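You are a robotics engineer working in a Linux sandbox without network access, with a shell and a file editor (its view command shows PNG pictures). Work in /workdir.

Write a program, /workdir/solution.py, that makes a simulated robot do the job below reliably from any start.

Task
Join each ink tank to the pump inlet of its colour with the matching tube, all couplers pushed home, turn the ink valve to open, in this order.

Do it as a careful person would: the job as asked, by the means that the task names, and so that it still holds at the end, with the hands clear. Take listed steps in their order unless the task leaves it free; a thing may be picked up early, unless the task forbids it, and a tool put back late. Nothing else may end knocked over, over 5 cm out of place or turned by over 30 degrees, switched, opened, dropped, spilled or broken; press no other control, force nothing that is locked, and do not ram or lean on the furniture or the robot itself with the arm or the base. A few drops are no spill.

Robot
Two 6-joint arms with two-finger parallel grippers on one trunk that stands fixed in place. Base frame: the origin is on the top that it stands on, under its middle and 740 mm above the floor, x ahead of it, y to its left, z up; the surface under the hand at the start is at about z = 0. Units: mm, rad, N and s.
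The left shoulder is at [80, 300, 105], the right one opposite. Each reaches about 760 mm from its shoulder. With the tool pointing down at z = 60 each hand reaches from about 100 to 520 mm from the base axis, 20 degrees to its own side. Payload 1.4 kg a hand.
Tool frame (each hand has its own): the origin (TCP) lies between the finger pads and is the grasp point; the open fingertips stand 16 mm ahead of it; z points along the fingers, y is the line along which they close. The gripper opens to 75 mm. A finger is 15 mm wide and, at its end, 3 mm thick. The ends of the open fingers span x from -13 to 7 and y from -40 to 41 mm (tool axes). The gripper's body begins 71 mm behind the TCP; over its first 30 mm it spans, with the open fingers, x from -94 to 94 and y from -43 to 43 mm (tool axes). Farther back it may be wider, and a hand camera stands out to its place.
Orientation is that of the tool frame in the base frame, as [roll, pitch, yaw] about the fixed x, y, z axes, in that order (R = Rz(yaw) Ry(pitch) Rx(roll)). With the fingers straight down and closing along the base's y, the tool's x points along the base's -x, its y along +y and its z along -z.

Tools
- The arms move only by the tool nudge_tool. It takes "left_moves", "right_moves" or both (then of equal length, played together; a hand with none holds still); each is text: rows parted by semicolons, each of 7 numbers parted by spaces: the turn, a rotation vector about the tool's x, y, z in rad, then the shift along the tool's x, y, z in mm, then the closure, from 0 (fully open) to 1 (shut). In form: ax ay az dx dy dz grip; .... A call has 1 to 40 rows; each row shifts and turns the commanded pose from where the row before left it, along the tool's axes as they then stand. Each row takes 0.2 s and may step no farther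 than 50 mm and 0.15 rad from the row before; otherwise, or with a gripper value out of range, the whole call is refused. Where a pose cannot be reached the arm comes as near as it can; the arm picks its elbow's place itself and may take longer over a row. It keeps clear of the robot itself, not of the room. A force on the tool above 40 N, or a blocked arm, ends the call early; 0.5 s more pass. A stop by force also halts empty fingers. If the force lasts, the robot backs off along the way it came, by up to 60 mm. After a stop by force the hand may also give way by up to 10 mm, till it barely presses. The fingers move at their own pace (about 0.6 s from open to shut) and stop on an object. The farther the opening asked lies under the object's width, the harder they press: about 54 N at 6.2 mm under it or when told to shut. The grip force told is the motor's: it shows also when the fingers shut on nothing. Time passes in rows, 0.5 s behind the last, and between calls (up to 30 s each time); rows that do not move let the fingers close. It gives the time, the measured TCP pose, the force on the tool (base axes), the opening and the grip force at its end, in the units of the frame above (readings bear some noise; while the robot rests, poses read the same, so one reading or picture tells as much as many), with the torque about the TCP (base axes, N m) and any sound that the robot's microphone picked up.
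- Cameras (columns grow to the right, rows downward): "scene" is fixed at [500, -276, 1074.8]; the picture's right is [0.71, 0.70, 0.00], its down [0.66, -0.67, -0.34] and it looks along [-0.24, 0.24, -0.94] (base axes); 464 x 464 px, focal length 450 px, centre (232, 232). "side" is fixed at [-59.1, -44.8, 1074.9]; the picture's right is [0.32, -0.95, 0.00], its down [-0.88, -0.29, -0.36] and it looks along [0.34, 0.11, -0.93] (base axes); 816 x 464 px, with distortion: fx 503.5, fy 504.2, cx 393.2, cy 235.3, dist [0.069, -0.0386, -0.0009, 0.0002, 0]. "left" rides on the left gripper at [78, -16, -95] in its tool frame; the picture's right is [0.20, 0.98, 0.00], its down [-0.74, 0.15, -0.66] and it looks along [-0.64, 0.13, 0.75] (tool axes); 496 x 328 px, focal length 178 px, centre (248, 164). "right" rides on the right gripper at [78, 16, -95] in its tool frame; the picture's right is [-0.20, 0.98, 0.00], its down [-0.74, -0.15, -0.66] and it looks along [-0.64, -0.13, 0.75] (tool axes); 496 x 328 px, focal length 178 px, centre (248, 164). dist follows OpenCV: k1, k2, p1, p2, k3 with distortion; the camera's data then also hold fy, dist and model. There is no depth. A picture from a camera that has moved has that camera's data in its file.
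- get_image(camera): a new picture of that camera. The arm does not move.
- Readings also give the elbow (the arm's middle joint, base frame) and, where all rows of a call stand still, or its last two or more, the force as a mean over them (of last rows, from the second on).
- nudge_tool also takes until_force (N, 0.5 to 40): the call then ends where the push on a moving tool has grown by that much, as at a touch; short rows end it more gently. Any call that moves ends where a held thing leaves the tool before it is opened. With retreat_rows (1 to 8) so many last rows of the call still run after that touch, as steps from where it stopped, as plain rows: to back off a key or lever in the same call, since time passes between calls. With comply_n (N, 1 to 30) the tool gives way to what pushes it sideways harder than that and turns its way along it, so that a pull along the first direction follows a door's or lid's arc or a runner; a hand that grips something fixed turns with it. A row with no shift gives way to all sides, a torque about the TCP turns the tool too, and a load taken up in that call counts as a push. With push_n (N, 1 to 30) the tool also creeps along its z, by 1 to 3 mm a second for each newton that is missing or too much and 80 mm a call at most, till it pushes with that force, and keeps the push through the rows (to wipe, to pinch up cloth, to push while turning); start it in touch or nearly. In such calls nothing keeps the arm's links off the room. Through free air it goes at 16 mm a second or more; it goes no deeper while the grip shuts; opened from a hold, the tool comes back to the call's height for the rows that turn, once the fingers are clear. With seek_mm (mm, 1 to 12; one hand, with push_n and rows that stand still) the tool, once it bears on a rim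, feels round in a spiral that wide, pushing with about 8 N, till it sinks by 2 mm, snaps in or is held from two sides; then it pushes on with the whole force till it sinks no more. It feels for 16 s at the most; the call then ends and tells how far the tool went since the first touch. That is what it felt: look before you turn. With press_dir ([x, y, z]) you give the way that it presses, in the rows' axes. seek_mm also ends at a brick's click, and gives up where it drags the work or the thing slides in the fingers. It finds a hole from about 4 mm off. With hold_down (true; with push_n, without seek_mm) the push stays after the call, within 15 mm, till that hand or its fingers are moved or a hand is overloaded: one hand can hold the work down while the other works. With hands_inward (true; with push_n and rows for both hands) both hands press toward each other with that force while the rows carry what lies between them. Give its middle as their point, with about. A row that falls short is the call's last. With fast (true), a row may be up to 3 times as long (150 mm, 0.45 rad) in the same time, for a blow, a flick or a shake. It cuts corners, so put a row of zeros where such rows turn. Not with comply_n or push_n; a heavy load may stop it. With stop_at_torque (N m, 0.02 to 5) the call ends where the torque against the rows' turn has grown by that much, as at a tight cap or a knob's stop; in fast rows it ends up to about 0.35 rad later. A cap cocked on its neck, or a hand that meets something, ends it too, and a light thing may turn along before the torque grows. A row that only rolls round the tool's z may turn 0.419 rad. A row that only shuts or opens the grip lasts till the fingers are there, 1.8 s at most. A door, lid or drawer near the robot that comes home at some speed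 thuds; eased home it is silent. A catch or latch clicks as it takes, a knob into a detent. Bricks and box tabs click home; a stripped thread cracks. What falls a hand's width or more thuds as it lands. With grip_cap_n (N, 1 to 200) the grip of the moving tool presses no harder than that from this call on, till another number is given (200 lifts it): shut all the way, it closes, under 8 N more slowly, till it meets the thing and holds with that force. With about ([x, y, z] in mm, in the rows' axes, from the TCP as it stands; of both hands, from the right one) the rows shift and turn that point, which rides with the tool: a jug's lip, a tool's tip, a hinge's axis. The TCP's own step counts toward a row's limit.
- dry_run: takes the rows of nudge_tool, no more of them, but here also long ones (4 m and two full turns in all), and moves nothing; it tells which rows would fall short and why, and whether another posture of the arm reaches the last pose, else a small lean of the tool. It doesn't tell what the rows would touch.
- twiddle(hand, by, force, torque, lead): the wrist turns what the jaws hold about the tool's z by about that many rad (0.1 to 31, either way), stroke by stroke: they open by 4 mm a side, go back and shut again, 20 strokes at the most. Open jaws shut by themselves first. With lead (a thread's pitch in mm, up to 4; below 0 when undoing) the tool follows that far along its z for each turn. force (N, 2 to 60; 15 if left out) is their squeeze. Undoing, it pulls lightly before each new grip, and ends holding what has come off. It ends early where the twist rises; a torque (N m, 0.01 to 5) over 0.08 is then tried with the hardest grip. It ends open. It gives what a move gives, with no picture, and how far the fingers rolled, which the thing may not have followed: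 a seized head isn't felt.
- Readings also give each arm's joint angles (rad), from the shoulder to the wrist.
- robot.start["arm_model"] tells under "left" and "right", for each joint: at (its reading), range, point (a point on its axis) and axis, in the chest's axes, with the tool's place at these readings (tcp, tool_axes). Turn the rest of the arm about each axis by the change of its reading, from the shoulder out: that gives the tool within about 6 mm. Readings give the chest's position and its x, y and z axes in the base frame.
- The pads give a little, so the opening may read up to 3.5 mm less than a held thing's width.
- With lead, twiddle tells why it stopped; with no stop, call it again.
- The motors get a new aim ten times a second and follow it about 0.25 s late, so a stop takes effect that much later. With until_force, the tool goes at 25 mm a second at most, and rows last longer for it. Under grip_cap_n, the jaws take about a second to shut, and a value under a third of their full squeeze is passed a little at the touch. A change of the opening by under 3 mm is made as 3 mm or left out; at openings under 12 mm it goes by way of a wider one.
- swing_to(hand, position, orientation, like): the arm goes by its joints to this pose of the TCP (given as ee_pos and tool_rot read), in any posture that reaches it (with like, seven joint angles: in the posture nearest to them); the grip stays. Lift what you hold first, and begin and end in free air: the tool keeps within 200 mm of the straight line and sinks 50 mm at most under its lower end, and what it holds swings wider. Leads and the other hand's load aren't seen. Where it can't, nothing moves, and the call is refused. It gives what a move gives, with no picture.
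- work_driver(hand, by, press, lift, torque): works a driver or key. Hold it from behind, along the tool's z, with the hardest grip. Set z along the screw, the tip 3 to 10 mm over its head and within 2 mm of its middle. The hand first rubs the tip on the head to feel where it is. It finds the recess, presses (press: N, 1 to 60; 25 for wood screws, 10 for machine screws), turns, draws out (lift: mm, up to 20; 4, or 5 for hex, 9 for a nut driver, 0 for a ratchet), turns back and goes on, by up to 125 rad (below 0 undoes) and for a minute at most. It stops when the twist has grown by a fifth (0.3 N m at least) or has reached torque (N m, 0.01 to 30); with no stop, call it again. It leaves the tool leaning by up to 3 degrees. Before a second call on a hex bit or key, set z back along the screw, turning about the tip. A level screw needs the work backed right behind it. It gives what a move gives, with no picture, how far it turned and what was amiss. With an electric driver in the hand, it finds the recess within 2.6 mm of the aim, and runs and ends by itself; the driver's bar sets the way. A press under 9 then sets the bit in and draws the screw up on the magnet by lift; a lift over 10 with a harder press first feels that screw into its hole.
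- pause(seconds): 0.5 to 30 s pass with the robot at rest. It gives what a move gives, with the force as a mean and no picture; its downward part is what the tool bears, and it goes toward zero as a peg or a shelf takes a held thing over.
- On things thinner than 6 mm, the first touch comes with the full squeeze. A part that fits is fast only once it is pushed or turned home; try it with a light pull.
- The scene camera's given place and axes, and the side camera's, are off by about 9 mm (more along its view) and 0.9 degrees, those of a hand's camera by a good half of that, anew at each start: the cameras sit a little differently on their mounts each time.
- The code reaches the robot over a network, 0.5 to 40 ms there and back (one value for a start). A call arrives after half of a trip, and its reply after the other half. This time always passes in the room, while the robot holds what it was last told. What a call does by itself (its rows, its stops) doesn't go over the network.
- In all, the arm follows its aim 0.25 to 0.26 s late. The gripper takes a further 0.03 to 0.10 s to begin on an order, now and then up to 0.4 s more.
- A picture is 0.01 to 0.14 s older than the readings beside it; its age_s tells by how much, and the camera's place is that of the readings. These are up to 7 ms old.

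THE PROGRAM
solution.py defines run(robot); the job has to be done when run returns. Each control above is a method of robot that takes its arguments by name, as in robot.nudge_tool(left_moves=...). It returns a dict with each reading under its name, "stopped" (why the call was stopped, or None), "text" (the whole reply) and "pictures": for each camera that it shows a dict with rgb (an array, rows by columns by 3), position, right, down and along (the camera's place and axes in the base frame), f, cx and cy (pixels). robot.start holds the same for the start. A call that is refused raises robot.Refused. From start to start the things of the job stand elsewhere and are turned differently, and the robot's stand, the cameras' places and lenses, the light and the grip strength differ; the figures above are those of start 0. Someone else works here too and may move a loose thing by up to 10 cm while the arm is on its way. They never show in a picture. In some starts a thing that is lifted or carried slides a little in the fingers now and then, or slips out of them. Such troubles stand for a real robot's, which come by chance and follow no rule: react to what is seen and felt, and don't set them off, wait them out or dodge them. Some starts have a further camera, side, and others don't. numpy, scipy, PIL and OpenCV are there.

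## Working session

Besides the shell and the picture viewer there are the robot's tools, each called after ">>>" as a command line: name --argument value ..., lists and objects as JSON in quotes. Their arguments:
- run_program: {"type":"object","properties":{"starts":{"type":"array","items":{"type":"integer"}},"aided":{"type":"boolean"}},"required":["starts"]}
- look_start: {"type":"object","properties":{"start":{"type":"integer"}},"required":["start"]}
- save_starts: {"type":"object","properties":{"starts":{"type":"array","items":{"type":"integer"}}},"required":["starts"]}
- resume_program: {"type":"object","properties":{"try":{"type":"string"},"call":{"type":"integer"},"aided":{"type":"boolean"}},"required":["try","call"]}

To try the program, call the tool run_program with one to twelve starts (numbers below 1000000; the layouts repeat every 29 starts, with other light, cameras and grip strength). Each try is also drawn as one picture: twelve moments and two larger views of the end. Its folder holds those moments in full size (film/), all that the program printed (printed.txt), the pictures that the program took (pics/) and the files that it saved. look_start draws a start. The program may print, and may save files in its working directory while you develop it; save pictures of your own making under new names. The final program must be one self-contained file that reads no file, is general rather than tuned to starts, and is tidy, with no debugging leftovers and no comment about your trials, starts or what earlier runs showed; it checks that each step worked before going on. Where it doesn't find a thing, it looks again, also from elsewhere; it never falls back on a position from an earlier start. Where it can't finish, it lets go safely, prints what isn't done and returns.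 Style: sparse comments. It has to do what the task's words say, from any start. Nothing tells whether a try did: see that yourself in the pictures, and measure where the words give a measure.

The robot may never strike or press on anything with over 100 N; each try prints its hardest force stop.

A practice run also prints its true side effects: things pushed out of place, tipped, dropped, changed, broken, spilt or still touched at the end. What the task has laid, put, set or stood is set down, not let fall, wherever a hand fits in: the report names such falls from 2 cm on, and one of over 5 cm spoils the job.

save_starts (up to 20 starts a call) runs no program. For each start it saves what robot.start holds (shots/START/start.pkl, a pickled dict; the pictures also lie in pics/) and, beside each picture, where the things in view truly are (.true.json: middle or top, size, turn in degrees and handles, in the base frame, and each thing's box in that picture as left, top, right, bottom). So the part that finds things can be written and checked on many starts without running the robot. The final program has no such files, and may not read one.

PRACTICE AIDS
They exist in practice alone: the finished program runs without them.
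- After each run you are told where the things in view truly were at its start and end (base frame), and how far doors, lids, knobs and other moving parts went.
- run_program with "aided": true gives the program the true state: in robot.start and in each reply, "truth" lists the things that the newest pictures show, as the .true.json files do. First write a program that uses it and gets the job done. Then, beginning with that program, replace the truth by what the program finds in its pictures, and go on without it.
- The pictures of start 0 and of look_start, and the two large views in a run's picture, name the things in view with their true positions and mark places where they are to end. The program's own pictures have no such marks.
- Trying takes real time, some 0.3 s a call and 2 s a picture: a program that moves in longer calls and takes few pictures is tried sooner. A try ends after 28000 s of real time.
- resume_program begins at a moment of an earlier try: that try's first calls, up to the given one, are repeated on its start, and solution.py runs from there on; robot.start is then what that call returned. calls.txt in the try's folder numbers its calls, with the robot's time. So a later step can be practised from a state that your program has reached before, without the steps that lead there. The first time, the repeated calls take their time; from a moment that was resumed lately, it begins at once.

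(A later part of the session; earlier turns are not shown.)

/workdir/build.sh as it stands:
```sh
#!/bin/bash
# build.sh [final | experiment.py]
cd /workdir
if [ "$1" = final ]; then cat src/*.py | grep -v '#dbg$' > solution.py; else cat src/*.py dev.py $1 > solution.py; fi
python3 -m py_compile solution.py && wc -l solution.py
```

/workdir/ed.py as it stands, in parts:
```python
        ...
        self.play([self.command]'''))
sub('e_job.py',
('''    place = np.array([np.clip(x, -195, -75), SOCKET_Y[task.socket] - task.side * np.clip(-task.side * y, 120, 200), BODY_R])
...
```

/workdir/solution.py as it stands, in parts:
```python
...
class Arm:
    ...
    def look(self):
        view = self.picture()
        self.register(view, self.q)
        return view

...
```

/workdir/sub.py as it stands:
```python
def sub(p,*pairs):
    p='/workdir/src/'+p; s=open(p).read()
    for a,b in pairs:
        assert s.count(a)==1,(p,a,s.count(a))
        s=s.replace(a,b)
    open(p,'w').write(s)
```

View /workdir/v/a.png

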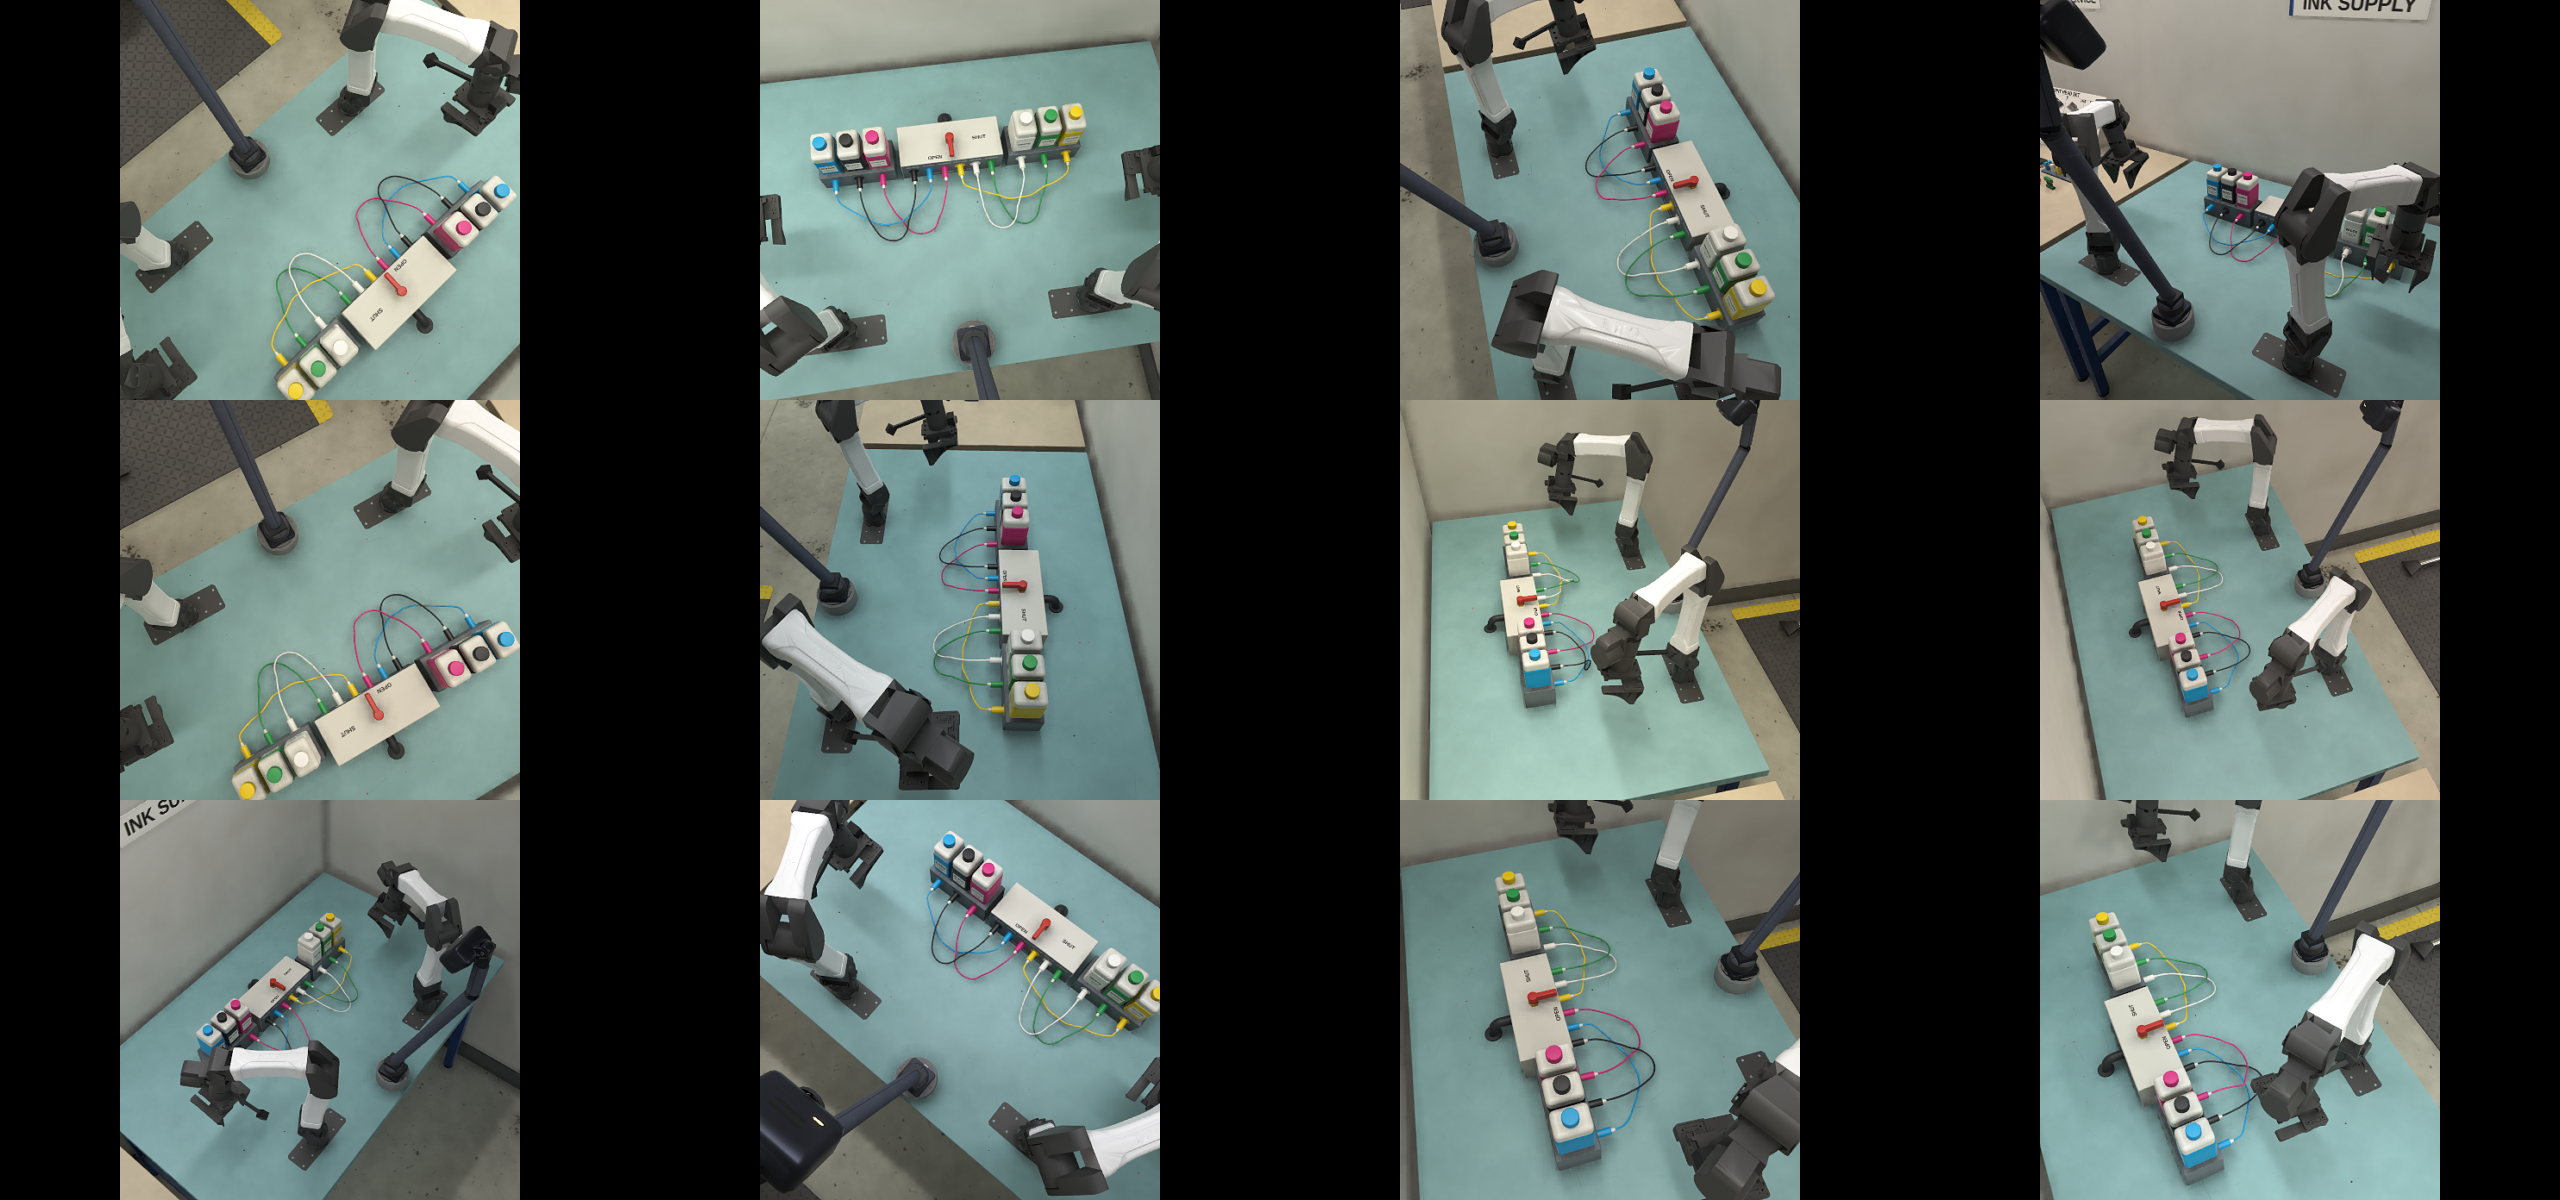

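View /workdir/runs/039_start77/film.png

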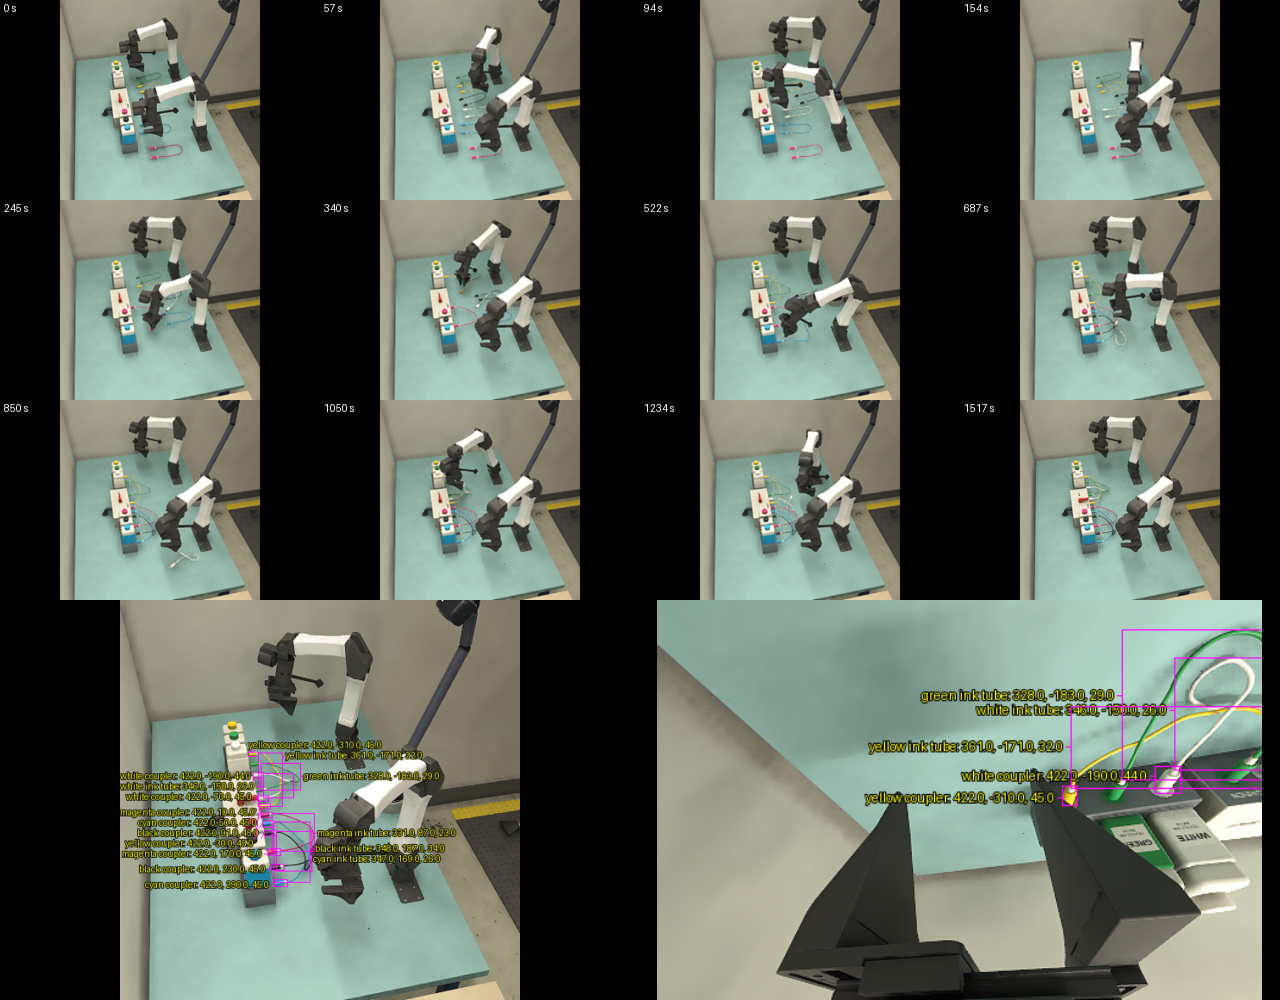

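```bash
cd /workdir && cp -r src src_v11 && ./build.sh final && grep -n "dbg\|note(\|mark(\|keep(\|planned(\|open(\|truth\|pickle" solution.py; sed -n 1,330p solution.py
```

```text
2126 solution.py
"""Joins six ink tanks to the pump inlets with their tubes, then opens the ink valve.

Poses are 4x4 matrices in mm. Work is planned in the panel frame: its origin is on
the table under the middle of the pump's face, x goes into the face, y left, z up.
"""
import itertools
from collections import namedtuple
from contextlib import suppress
from functools import cache

import cv2
import numpy as np
from scipy.ndimage import minimum_filter1d
from scipy.optimize import least_squares, linear_sum_assignment
from scipy.spatial.distance import cdist
from scipy.spatial.transform import Rotation

COLOURS = ("black", "cyan", "magenta", "yellow", "white", "green")
SIDES = {"left": 1, "right": -1}
X, Y, Z = np.eye(3)

SOCKET_Y = np.array([300, 240, 180, 100, 60, 20, -20, -60, -100, -180, -240, -300.0])
INLETS, OUTLETS = (3, 4, 5, 6, 7, 8), (0, 1, 2, 9, 10, 11)
SOCKET_Z, RING_R, FOOT = 44.8, 13.5, 1.2
PUMP_HALF, PUMP_TOP = 128.5, 83.2
RACK_IN, RACK_OUT, RACK_TOP = 146.0, 332.8, 67.2

# A coupler, along its axis from the middle of its body.
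BODY_R, BODY_HALF, NOSE_END, TAIL_END, TAIL_R = 7.5, 14.0, 25.0, -22.0, 4.0
HOME_DEPTH, TUBE_LENGTH, TUBE_R = 11.0, 330.0, 3.0
# How far the tube pushes a coupler on when it is let go.
REST_CREEP = 1.5

# The valve's lever, and its bearing from the hub when open.
HUB, LEVER_REACH, LEVER_OPEN = np.array([54.0, 0, 104.5]), 37.0, -np.pi
FURNITURE = [((0, -RACK_OUT, 0), (200, RACK_OUT, PUMP_TOP)), ((-900, -900, -99), (900, 900, -6)),
             ((4, RACK_IN, 0), (200, RACK_OUT, 185)), ((4, -RACK_OUT, 0), (200, -RACK_IN, 185))]

# The hand, in the tool frame.
FULL_OPENING, GRASP_OPENING, LOOSE_OPENING = 75.0, 26.0, 19.0
FULL_SQUEEZE, LIGHT_SQUEEZE = 200, 4
FINGERTIP = np.array([2.5, 1.65, 16.0])
FINGER_FRONT = 6.0
FINGER = np.array([[3, 0, 17], [3, 3.5, 17], [-4, 0, 16], [6, 7, -4], [4, 26, -42],
                   [2, 29, -68], [2, 0, -68], [-50, 0, -62.0]])
GRIPPER_BODY = np.array(list(itertools.product((-94, 2), (-46, 46), (-66, -101))), float)
# A finger's sections: z, the x of its front edge, its thickness.
FINGER_SECTIONS = np.array([(-58, -94, 27), (-46, -66, 26), (-35, -44, 22),
                            (-24, -33, 17), (-8, -22, 9), (16, -4, 3)]).T
# Balls (x, y, z, radius) round the left hand that have to stay off its own arm.
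HAND_BALLS = np.array([(88, -20, -116, 61), (25, -15, -149, 95), (-37, -7, -77, 115), (-1, -39, 0, 56)], float)
MAST_R, FOOT_PLATE = 42.0, np.array([28.0, 92, 10])

# The arms: friction (rad) and stiffness (N mm/rad) of the joints, and how far their model may be off.
DEAD_BAND = np.array([3.0, 6.0, 7.0, 6.5, 4.5, 4.5]) / 1000
STIFFNESS = np.array([80, 80, 80, 10, 10, 10]) * 1000.0
BENDING, LEAST_ELBOW = 0.2, 0.6
MODEL_SPREAD = np.array([1.2, 1.2, 1.2, 0.007, 0.007, 0.007])
# Joint offsets; the panel's x, y and yaw; shift and turn of the hand.
MODEL_PRIOR = np.array([0.02, 0.02, 0.02, 0.04, 0.04, 0.06, 60, 300, 0.1, 1, 1, 1, 0.008, 0.008, 0.008])

PANEL_GUESS_X = 435.0
TRAVEL_X, TRAVEL_Z, CARRY_X, CARRY_Z, DRAG_Z = -110.0, 105.0, -80.0, 70.0, 17.0
# Places to look from, for the left arm: x, y, z, yaw, lean.
FIRST_LOOKS = ((-145, 330, 140, 0, 0), (-145, 200, 170, -0.35, 0.7), (-145, 180, 140, 0, 0),
               (-145, 140, 110, 0.2, 0.73), (-145, 30, 140, 0, 0), (-145, 60, 170, 0, 0.5))
TABLE_LOOKS = ((-185, 430, 140), (-85, 310, 140), (-195, 210, 140), (-85, 90, 140), (-240, 40, 140))
SURVEY_SHIFTS = ((0, 0), (30, -45), (-25, 45), (-40, -30))


class Trouble(Exception):
    pass


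class Stopped(Trouble):
    pass


def rot(vector):
    return Rotation.from_rotvec(vector).as_matrix()


def rotvec(matrix):
    return Rotation.from_matrix(matrix).as_rotvec()


def unit(v):
    return v / (np.linalg.norm(v, axis=-1, keepdims=True) + 1e-12)


def pose(rotation=np.eye(3), position=(0, 0, 0)):
    t = np.eye(4)
    t[:3, :3], t[:3, 3] = rotation, position
    return t


def inv(t):
    return pose(t[:3, :3].T, -t[:3, :3].T @ t[:3, 3])


def carry(t, points):
    return np.asarray(points, float) @ t[:3, :3].T + t[:3, 3]


def nudged(t, step):
    return pose(rot(step[3:6]) @ t[:3, :3], t[:3, 3] + step[:3])


def shifted(t, shift):
    return pose(t[:3, :3], t[:3, 3] + shift)


def difference(a, b):
    return np.r_[a[:3, 3] - b[:3, 3], rotvec(a[:3, :3] @ b[:3, :3].T)]


def between(a, b, count):
    change = difference(b, a)
    return [nudged(a, change * (k + 1) / count) for k in range(count)]


def camera_pose(picture):
    axes = np.c_[picture["right"], picture["down"], picture["along"]]
    return pose(Rotation.from_matrix(axes).as_matrix(), picture["position"])


def tool_pose(position, yaw=0.0, lean=0.0):
    """Fingers down, then leant so that they point ahead along the yaw."""
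    return pose(rot(Z * yaw) @ rot(-Y * lean) @ np.diag([-1.0, 1, -1]), position)


def yaw_of(tool):
    return np.arctan2(-tool[0, 1], tool[1, 1])


def lean_of(tool):
    return np.arctan2(tool[:3, 2] @ heading(yaw_of(tool)), -tool[2, 2])


def wrapped(angle):
    return (angle + np.pi) % (2 * np.pi) - np.pi


def flat_gaps(a, b):
    """The distances, as seen from above, between two sets of points."""
    return cdist(np.reshape(a, (-1, 3))[:, :2], np.reshape(b, (-1, 3))[:, :2])


def resampled(line, count):
    marks = np.r_[0, np.cumsum(np.linalg.norm(np.diff(line, axis=0), axis=1))]
    return np.stack([np.interp(np.linspace(0, marks[-1], count), marks, column) for column in line.T], -1)


def heading(yaw, pitch=0.0):
    return np.array([np.cos(yaw) * np.cos(pitch), np.sin(yaw) * np.cos(pitch), np.sin(pitch)])


def bearing_of(v):
    """The yaw of a direction, from -270 to 90 degrees."""
    return np.arctan2(v[0], -v[1]) - np.pi / 2


def socket_at(index):
    return np.array([0, SOCKET_Y[index], SOCKET_Z])


def softened(residual, scale):
    return np.sign(residual) * scale * np.sqrt(np.log1p((residual / scale) ** 2))


def lattice(*ranges):
    return np.stack(np.meshgrid(*ranges, indexing="ij"), -1).astype(float)


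def hand_points():
    """The outside of the hand in the tool frame, with all that the fingers sweep as they close on a coupler."""
    levels, fronts, thicknesses = FINGER_SECTIONS
    points = []
    for z in (16, 12, 7, 1, -6, -13, -20, -27, -34, -40, -46, -52, -58):
        front, thick = np.interp(z, levels, fronts), np.interp(z, levels, thicknesses)
        for x in np.linspace(front, 4, int((4 - front) / 8) + 2):
            outer = GRASP_OPENING / 2 + thick * np.interp(x, (front, front / 2), (0.5, 1))
            points += [(x, side * y, z) for side in (1, -1) for y in (outer, *np.arange(8, min(outer, 16), 6))]
    body = lattice(np.linspace(-92, 4, 9), np.linspace(-46, 46, 9), (-71,))
    camera = lattice((70, 82, 94), np.linspace(-38, 38, 7), (-76, -101))
    wrist = lattice((-80, -45, 0, 45), (-46, 0, 46), (-110, -145, -190))
    return np.vstack([points] + [part.reshape(-1, 3) for part in (body, camera, wrist)])


HAND = hand_points()


class Panel:
    """What is known about the sockets."""

    def __init__(self):
        self.colours, self.plugged = ["any"] * len(SOCKET_Y), set()

    def sockets(self, colour):
        return [i for i, c in enumerate(self.colours) if c == colour]

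    def free(self, colour):
        return [i for i in self.sockets(colour) if i not in self.plugged]

    def clearance(self, tool):
        """Least distance from the hand to the table, the pump, the tanks and the plugged couplers."""
        boxes = FURNITURE + [(socket_at(i) - (38, 8, 8), socket_at(i) + 8) for i in self.plugged]
        low, high = np.array(boxes).transpose(1, 0, 2)
        points = carry(tool, HAND)[:, None]
        return np.maximum(low - points, points - high).max(-1).min()

    def hidden(self, points, eye):
        """Which points of the face the plugged couplers hide from the eye."""
        if not self.plugged:
            return np.zeros(len(points), bool)
        depths = np.arange(-1.0, -40, -6)[:, None, None]
        passing = points + (eye - points) * depths / eye[0]
        sockets = np.array([socket_at(i) for i in self.plugged])
        return (np.linalg.norm((passing[:, :, None] - sockets)[..., 1:], axis=-1) < BODY_R + 2).any((0, 2))


class Chain:
    """Kinematics of one arm in the base frame."""

    def __init__(self, model, chest):
        self.used = [i for i, axis in enumerate(model["axis"]) if any(axis)]
        self.zero = np.array(model["at"])[self.used]
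        self.low, self.high = np.array(model["range"])[self.used].T
        self.axes = unit(np.array(model["axis"], float)[self.used]) @ chest[:3, :3].T
        self.points = carry(chest, np.array(model["point"])[self.used])
        axes = Rotation.from_matrix(np.array(model["tool_axes"]).T).as_matrix()
        self.tool = chest @ pose(axes, model["tcp"])

    def links(self, q):
        t, axes, points = np.eye(4), [], []
        for turn, axis, point in zip(rot(self.axes * (q - self.zero)[:, None]), self.axes, self.points):
            axes.append(t[:3, :3] @ axis)
            points.append(t[:3, :3] @ point + t[:3, 3])
            t = t @ pose(turn, point - turn @ point)
        return t @ self.tool, np.array(axes), np.array(points)

    def forward(self, q):
        return self.links(q)[0]

    def jacobian(self, q):
        t, axes, points = self.links(q)
        return np.r_[np.cross(axes, t[:3, 3] - points).T, axes.T]

    def inverse(self, target, q, margin=-0.1):
        """Joint angles near q that reach the target inside the limits, or None."""
        for _ in range(30):
            error = difference(target, self.forward(q))
            if np.abs(error * [1, 1, 1, 200, 200, 200]).max() < 0.01:
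                return q if np.all((q > self.low + margin) & (q < self.high - margin)) else None
            step = np.linalg.lstsq(self.jacobian(q), error, rcond=None)[0]
            q = q + step * min(1, 0.4 / np.abs(step).max())
        return None


def sample(image, uv):
    flat = np.asarray(uv, np.float32).reshape(-1, 2)
    grid = np.zeros((len(flat) // 1024 + 1, 1024, 2), np.float32)
    grid.reshape(-1, 2)[:len(flat)] = np.clip(flat, -9999, 9999)
    values = cv2.remap(image, grid, None, cv2.INTER_LINEAR, borderMode=cv2.BORDER_REPLICATE)
    return values.reshape(-1, *image.shape[2:])[:len(flat)].reshape(uv.shape[:-1] + image.shape[2:])


def above(value, limit, width):
    return np.clip(0.5 + (value - limit) / width, 0, 1)


def likeness(tone, kind):
    """How much (0 to 1) tones look like a kind of surface; see View.tone."""
    red, blue, light = np.moveaxis(tone, -1, 0)
    if kind == "cyan":
        return above(-red, 0.2, 0.16) * above(blue, 0.11, 0.08)
    if kind == "magenta":
        return above(red, 0.52, 0.24) * above(blue, 0.17, 0.14)
    if kind == "yellow":
        return above(-blue, 0.3, 0.2) * above(red, 0.05, 0.1) * above(-red, -0.6, 0.2)
    if kind == "green":
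        return above(-blue, 0.13, 0.1) * above(-red, 0.03, 0.1)
    if kind == "red":
        return above(red, 0.6, 0.3) * above(-blue, -0.13, 0.12)
    if kind == "face":
        return (above(-abs(red - 0.1), -0.16, 0.06) * above(-abs(blue - 0.11), -0.1, 0.04)
                * above(-light, 0.2, 0.1))
    if kind == "black":
        return above(-abs(red - 0.15), -0.25, 0.08) * above(-abs(blue), -0.15, 0.08) * above(-light, 0.6, 0.3)
    if kind == "dark":
        return above(-abs(red - 0.3), -0.35, 0.1) * above(-blue, -0.15, 0.08) * above(-light, 0.5, 0.3)
    neutral = above(-abs(red - 0.21), -0.15, 0.08) * above(-abs(blue), -0.14, 0.08)
    if kind == "white":
        return neutral * above(light, -0.45, 0.3)
    return neutral


class View:
    """One hand-camera picture, with the camera's pose in the panel frame."""

    def __init__(self, picture, camera, mount, opening):
        self.rgb = picture["rgb"].astype(np.float32)
        self.focal = picture["f"]
        self.centre = np.array([picture["cx"], picture["cy"]]) - 0.5
        self.size = np.array(self.rgb.shape[1::-1])
        self.camera, self.mount, self.opening = camera, mount, opening
        self.hand = self.hand_mask()
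        self.table = self.table_colour()
        self.tones = self.tone(cv2.GaussianBlur(self.rgb, (0, 0), 0.6))
        self.maps = {}

    @property
    def tool(self):
        return self.camera @ inv(self.mount)

    def project(self, points, camera=None):
        camera = self.camera if camera is None else camera
        local = (points - camera[:3, 3]) @ camera[:3, :3]
        return local[..., :2] / np.maximum(local[..., 2:], 1) * self.focal + self.centre

    def rays(self, uv, camera=None):
        camera = self.camera if camera is None else camera
        flat = (np.asarray(uv, float) - self.centre) / self.focal
        return np.concatenate([flat, np.ones_like(flat[..., :1])], -1) @ camera[:3, :3].T

    def inside(self, uv, border=3):
        return np.all((uv > border) & (uv < self.size - 1 - border), -1)

    def clear(self, uv, border=3):
        return self.inside(uv, border) & (sample(self.hand, uv) < 0.5)
```

```bash
cd /workdir && grep -n '#\|"""' solution.py | sed -n '45,220p' | cut -c1-150
```

```text
776:    """How far the socket's coupler stands out from home, or None if none is seen in it."""
791:    # A white body merges with its white tail, and so looks longer.
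796:    """Where the valve's lever points from its hub, or None if that is not plain."""
822:    """Edges of held couplers in the tool frame: points, tangents, and which of them show.
825:    """
853:    """Finds the coupler between the fingers (tool frame), within about spread (mm, rad) of held."""
903:    """The coupler in the fingers; it counts as tipped only if that fits the picture much better."""
917:    """From -1 to 1: how well the views agree that a tube of this colour passes each point."""
929:    """Follows the tube from a coupler's tail by a beam search, as far as it is seen. Kink widens its first bend."""
950:    """How many of these are seen: a coupler in the socket, and a tube behind it."""
955:    """The level direction in which a run from this coupler ends."""
960:    """A bow that fills the unseen stretch between the runs from a tube's two ends."""
970:    """For each point of a line on the table: what share of the tube's width shows there."""
979:            # Colours bleed across a black tube; its darkness does not.
988:    """A tube's two couplers, plugged ones first, and its line from one to the other. An unseen coupler is guessed."""
1010:        """Marks the points of the line at which another loose tube lies on this one."""
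1015:        """Whether a coupler lies between the tube's two legs."""
1020:        """Short lengths of the tube that lie on or near the table."""
1030:    """The tubes as a set of views shows them, and as balls that are in the hand's way."""
1048:        """Marks the balls of a coupler's or piece's own tube, up to so far along it."""
1052:        """How far above this pose the hand, coming down, would be held up by what is not skipped."""
1061:        """2 if lifting the coupler may hook a plugged tube, 1 if it would lift some other tube, else 0."""
1067:        """Which of the straight ways from a piece to these goals cross another tube that is plugged."""
1073:        """About the number of tubes that pass close by or over a coupler, or each of an array of them."""
1080:    """One arm: learns how its readings and its soft joints err, and moves in the panel frame."""
1117:        """How far the hand is from its own arm's foot, column and upper arm, and from the robot's mast."""
1125:        """The joint readings near q at which the tool would be at the target, or None."""
1143:        """The tool pose at this place with the least lean that is in reach, or None."""
1162:        """Runs through these joint commands; free tells that nothing bears on the hand at the end."""
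1175:        """Joint readings near q for the target, or for a place farther out if the hand would meet the robot there."""
1184:        """Joint commands along straight lines through the targets, ahead of them by the joints' friction."""
1211:        """Eases to a pose near things, allowing for the expected miss, and corrects what is left of it."""
1220:        """Poses from one to another that swing round the arm's foot, as its joints do."""
1233:        """Poses that lead up, across and on to the target, clear of the panel and the tubes."""
1260:        """Pushes with a point of the tool frame, at its present place plus a shift, with the tool so turned."""
1275:        """Refits joint offsets, the panel's place and the hand's seat to the sightings of the face."""
1289:        """Corrects the view's camera pose from the face. Returns how many of the face's edges fit."""
1308:        """Where the tool is while a push bends the arm."""
1320:        """Learns the model afresh, from a guess at one view's camera pose. Returns each view's fitting edges."""
1331:        """Finds the panel from several places. Returns the views that show its face."""
1342:        # The sockets repeat, so a single view can mislead: keep the guess that fits all views best.
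1351:    """The hand's lean and its turn from the coupler's heading.
1354:    """
1361:# The gripper's body needs the greater lean to clear the tanks, and the lesser one to clear the table.
1368:# "plug" takes a coupler to its socket, if need be by way of a rest on the table, where the hand takes a new grasp.
1369:# "shift" lays it at a spot, for a better grasp. "drag" draws a piece of a tube over the table to a spot, to get
1370:# its couplers into the open; "pull" does so with a loose coupler, and "unplug" with a plugged one.
1371:# "uncross" lifts a coupler back over a tube round which its own is wound.
1374:# Side is 1 if the socket is the left one of its colour, else -1. Other is the coupler at the tube's other end.
1379:    """The tool pose that brings the held coupler's nose to the socket's mouth, plus an offset and more lean."""
1386:    """The least lean that keeps the hand clear when the held coupler is home, or None."""
1394:    """How deep couplers lie in the ground taken by tubes that hang between these pairs of sockets."""
1406:    """A coupler at this place, turned as the tube from the anchor turns it."""
1413:    """About where the tube's other coupler comes to lie when the first one is plugged."""
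1430:    """Feels for a socket's mouth with the held coupler, and pushes the coupler home."""
1432:    # Force, its downward share (which spares the wrist), added lean and added yaw.
1455:        """Pushes harder and harder till the coupler snaps in. Fails if the nose slides off instead."""
1467:        """Pulls the coupler out of its socket. Returns it in the tool frame."""
1478:        """Tries the likeliest place of the mouth. Tells whether the coupler is in the socket."""
1480:        # The nose rides up a little as the push begins.
1507:    """Chooses the next step from what a set of views shows. The greater its daring, the less room it asks for."""
1521:        """Whether a part lies in the loop of a tube that rests on its own; lifting it would link the two."""
1530:        """The arms and grasps with which a coupler can be pushed into this socket."""
1545:        """What speaks against leaving couplers where they are."""
1558:        """Places on the way to the socket where a held coupler can be set down, best first."""
1579:        """Places to lay a coupler, best first: those from which it can be plugged, however the tube turns it."""
1607:        """Goals to drag a piece to, with how its couplers' lot changes and how far they turn as they trail it."""
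1632:        """Ways to pull a tube's loose couplers clear of these arches, best first."""
1646:        """Ways to get a tube that is caught at one end into the open by its other end, best first."""
1659:            # A taut tube must leave the coupler backwards, or it would kink.
1671:        """Ways to part two clasped tubes by lifting a leg of the first back over the other."""
1695:        """What is left to do for a tube; its left end is for the left socket."""
1704:        """What speaks against beginning a tube with this task while these arches hang."""
1716:        """Whether the tube, once joined, would hang over a coupler of the other one."""
1720:        """What it takes to join a tube after these others; one that they would cover is dragged aside first."""
1727:        """The least effort for the other loose tubes if this one is joined first."""
1732:        """Pairs of a cost and of steps that lead on with this tube. What has been tried often costs more."""
1743:        # A loose tube with an end under an arch is dragged out before it is lifted, and before more arches hang.
1765:        """Possible steps for tubes of these colours, best first."""
1776:        # For each socket that has been tried: how often to push again because no snap was heard.
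1807:        """Views from places given across the robot's own middle, beginning at the nearer end."""
1812:        """More and more views of a socket from near by."""
1819:        """Views of the whole table, from other places for each variant. Notes which sockets hold a coupler."""
1834:        """Views of the table around this y."""
1840:        """The first of the steps that the arm can get to without meeting the robot itself, or None."""
1848:        """Brings the open fingers round the step's part, finding it anew on the way down. Returns it."""
1865:        """Takes up the coupler that lies between the fingers. Returns it in the tool frame."""
1874:        """The grip is so light that the tube slips before it can pull a plugged coupler out."""
1881:            # The fingertips may be rubbing on the table.
1891:        """Carries the coupler, low and clear of the plugged ones, to a tool pose."""
1899:        """Finds the coupler in the fingers against the table, else against the dark face. None if it is not plain."""
1933:        """Takes hold of a coupler that is in its socket."""
1950:        """Lowers the held coupler to a gap above the spot. If it has turned in the fingers, that saves it a kink."""
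1957:        """Takes another grasp of a coupler that has been set down; the loosened fingers keep it from swinging."""
1970:        """Does a step. If it fails, a coupler that is in the hand goes back to where it lay."""
2007:        """Looks at every socket, and pushes in a coupler that stands out. Tells whether all were home."""
2024:        """Goes on with the tube of the last step if a glance shows how, else plans from the whole table."""
2070:        """An arm, and a turn of its tool, with which the fingertips can follow the lever."""
2079:        """Pushes the lever round with the shut fingers till it meets its stop."""
```

```bash
cd /workdir && grep -h '#dbg$' src/*.py | grep -v "^ *note(" | cut -c1-150; grep -n "\.reply\|\.squeeze\|\.tracked" solution.py; cat dev.py
```

```text
        self.squeeze = reply[self.name + "_finger_force"]  #dbg
        self.reply = reply  #dbg
        keep(self, view)  #dbg
        view.tracked = bool(found)  #dbg
        view.tracked = bool(found)  #dbg
            mark(part)  #dbg
            mark(fits[-1].moved(arm.tool))  #dbg
        arm.look()  #dbg
            planned(planner, step)  #dbg
            planned(planner, step)  #dbg


import pickle, time, traceback, resource
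np.set_printoptions(precision=1, suppress=True, linewidth=200)
LOG = []; CALLS = [0]
def note(*a):
    with open('out.txt', 'a') as f: print(f'[{CALLS[0]}]', *a, file=f)
def dg(d): return np.r_[d[:3], np.degrees(d[3:])]
def cs(c): return f'{c.colour} {c.centre} yaw {np.degrees(c.yaw):.0f} pit {np.degrees(np.arcsin(c.axis[2])):.1f} q {c.quality:.2f}'
def wrench(a, p):
    f = np.array(a.reply[a.name + '_wrist_force']); return np.r_[f, np.array(a.reply[a.name + '_ft_torque']) - np.cross(a.tool[:3, :3] @ p, f) / 1000]
def flush(v):
    if hasattr(v, 'entry'): v.entry.update(camera=v.camera, tracked=getattr(v, 'tracked', None), mount=v.mount, opening=v.opening, f=v.focal, c=v.centre + .5)
View.__del__ = flush
import weakref
ALIVE = weakref.WeakSet()
def keep(a, v):
    v.entry = dict(n=CALLS[0], arm=a.name, q=a.q.copy(), command=a.command.copy(), model=a.model.copy(), local=a.local.copy(), plugged=set(a.panel.plugged), marks=[])
    LOG.append(v.entry); flush(v); ALIVE.add(v)
    if len(LOG) % 10 == 0: dump()
def planned(p, step):
    cc = lambda c: (c.colour, c.centre, c.axis)
    LOG[-1].setdefault('plans', []).append(dict(tubes=[(t.colour, t.line, [cc(e) for e in t.ends], len(t.plugged), len(t.loose)) for t in p.scene.tubes], daring=p.daring,
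        step=step and (step.kind, step.arm.name, cc(step.part), cc(step.rest or step.spot), step.socket), feet=p.feet))
def mark(c): LOG[-1]['marks'].append((c.colour, c.centre, c.axis, c.quality))
def dump():
    for v in list(ALIVE): flush(v)
    pickle.dump(LOG, open('log.pkl', 'wb'))
class Cap(BaseException): pass
T0 = time.time(); CAP_REAL = 3300
class Proxy:
    def __init__(self, r): self.r = r; self.start = r.start; self.Refused = r.Refused
    def __getattr__(self, k):
        f = getattr(self.r, k)
        def g(**kw):
            CALLS[0] += 1
            if time.time() - T0 > CAP_REAL: raise Cap()
            return f(**kw)
        return g
run_real = run
def run(robot):
    t = time.time()
    try: (globals().get('experiment') or run_real)(Proxy(robot))
    except Cap: note('FAILED cap')
    except Exception: note(traceback.format_exc()); print('CRASH')
    finally: note('END', round(time.time() - t), 'cpu', round(time.process_time()), 'MB', resource.getrusage(0).ru_maxrss // 1024); dump()
```

```bash
cd /workdir && python3 - <<'E'
from sub import sub
sub('e_job.py',('        arm.look()  #dbg\n','        arm.look()\n'))
E
rm -rf src_v11; cp -r src src_v11; ./build.sh final; md5sum solution.py; awk 'length>120' solution.py | wc -l; python3 -m pyflakes solution.py 2>&1 | head
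```

```text
2127 solution.py
52addf793a9b294909ff6f77edc2e62a  solution.py
0
python3.13: No module named pyflakes
```

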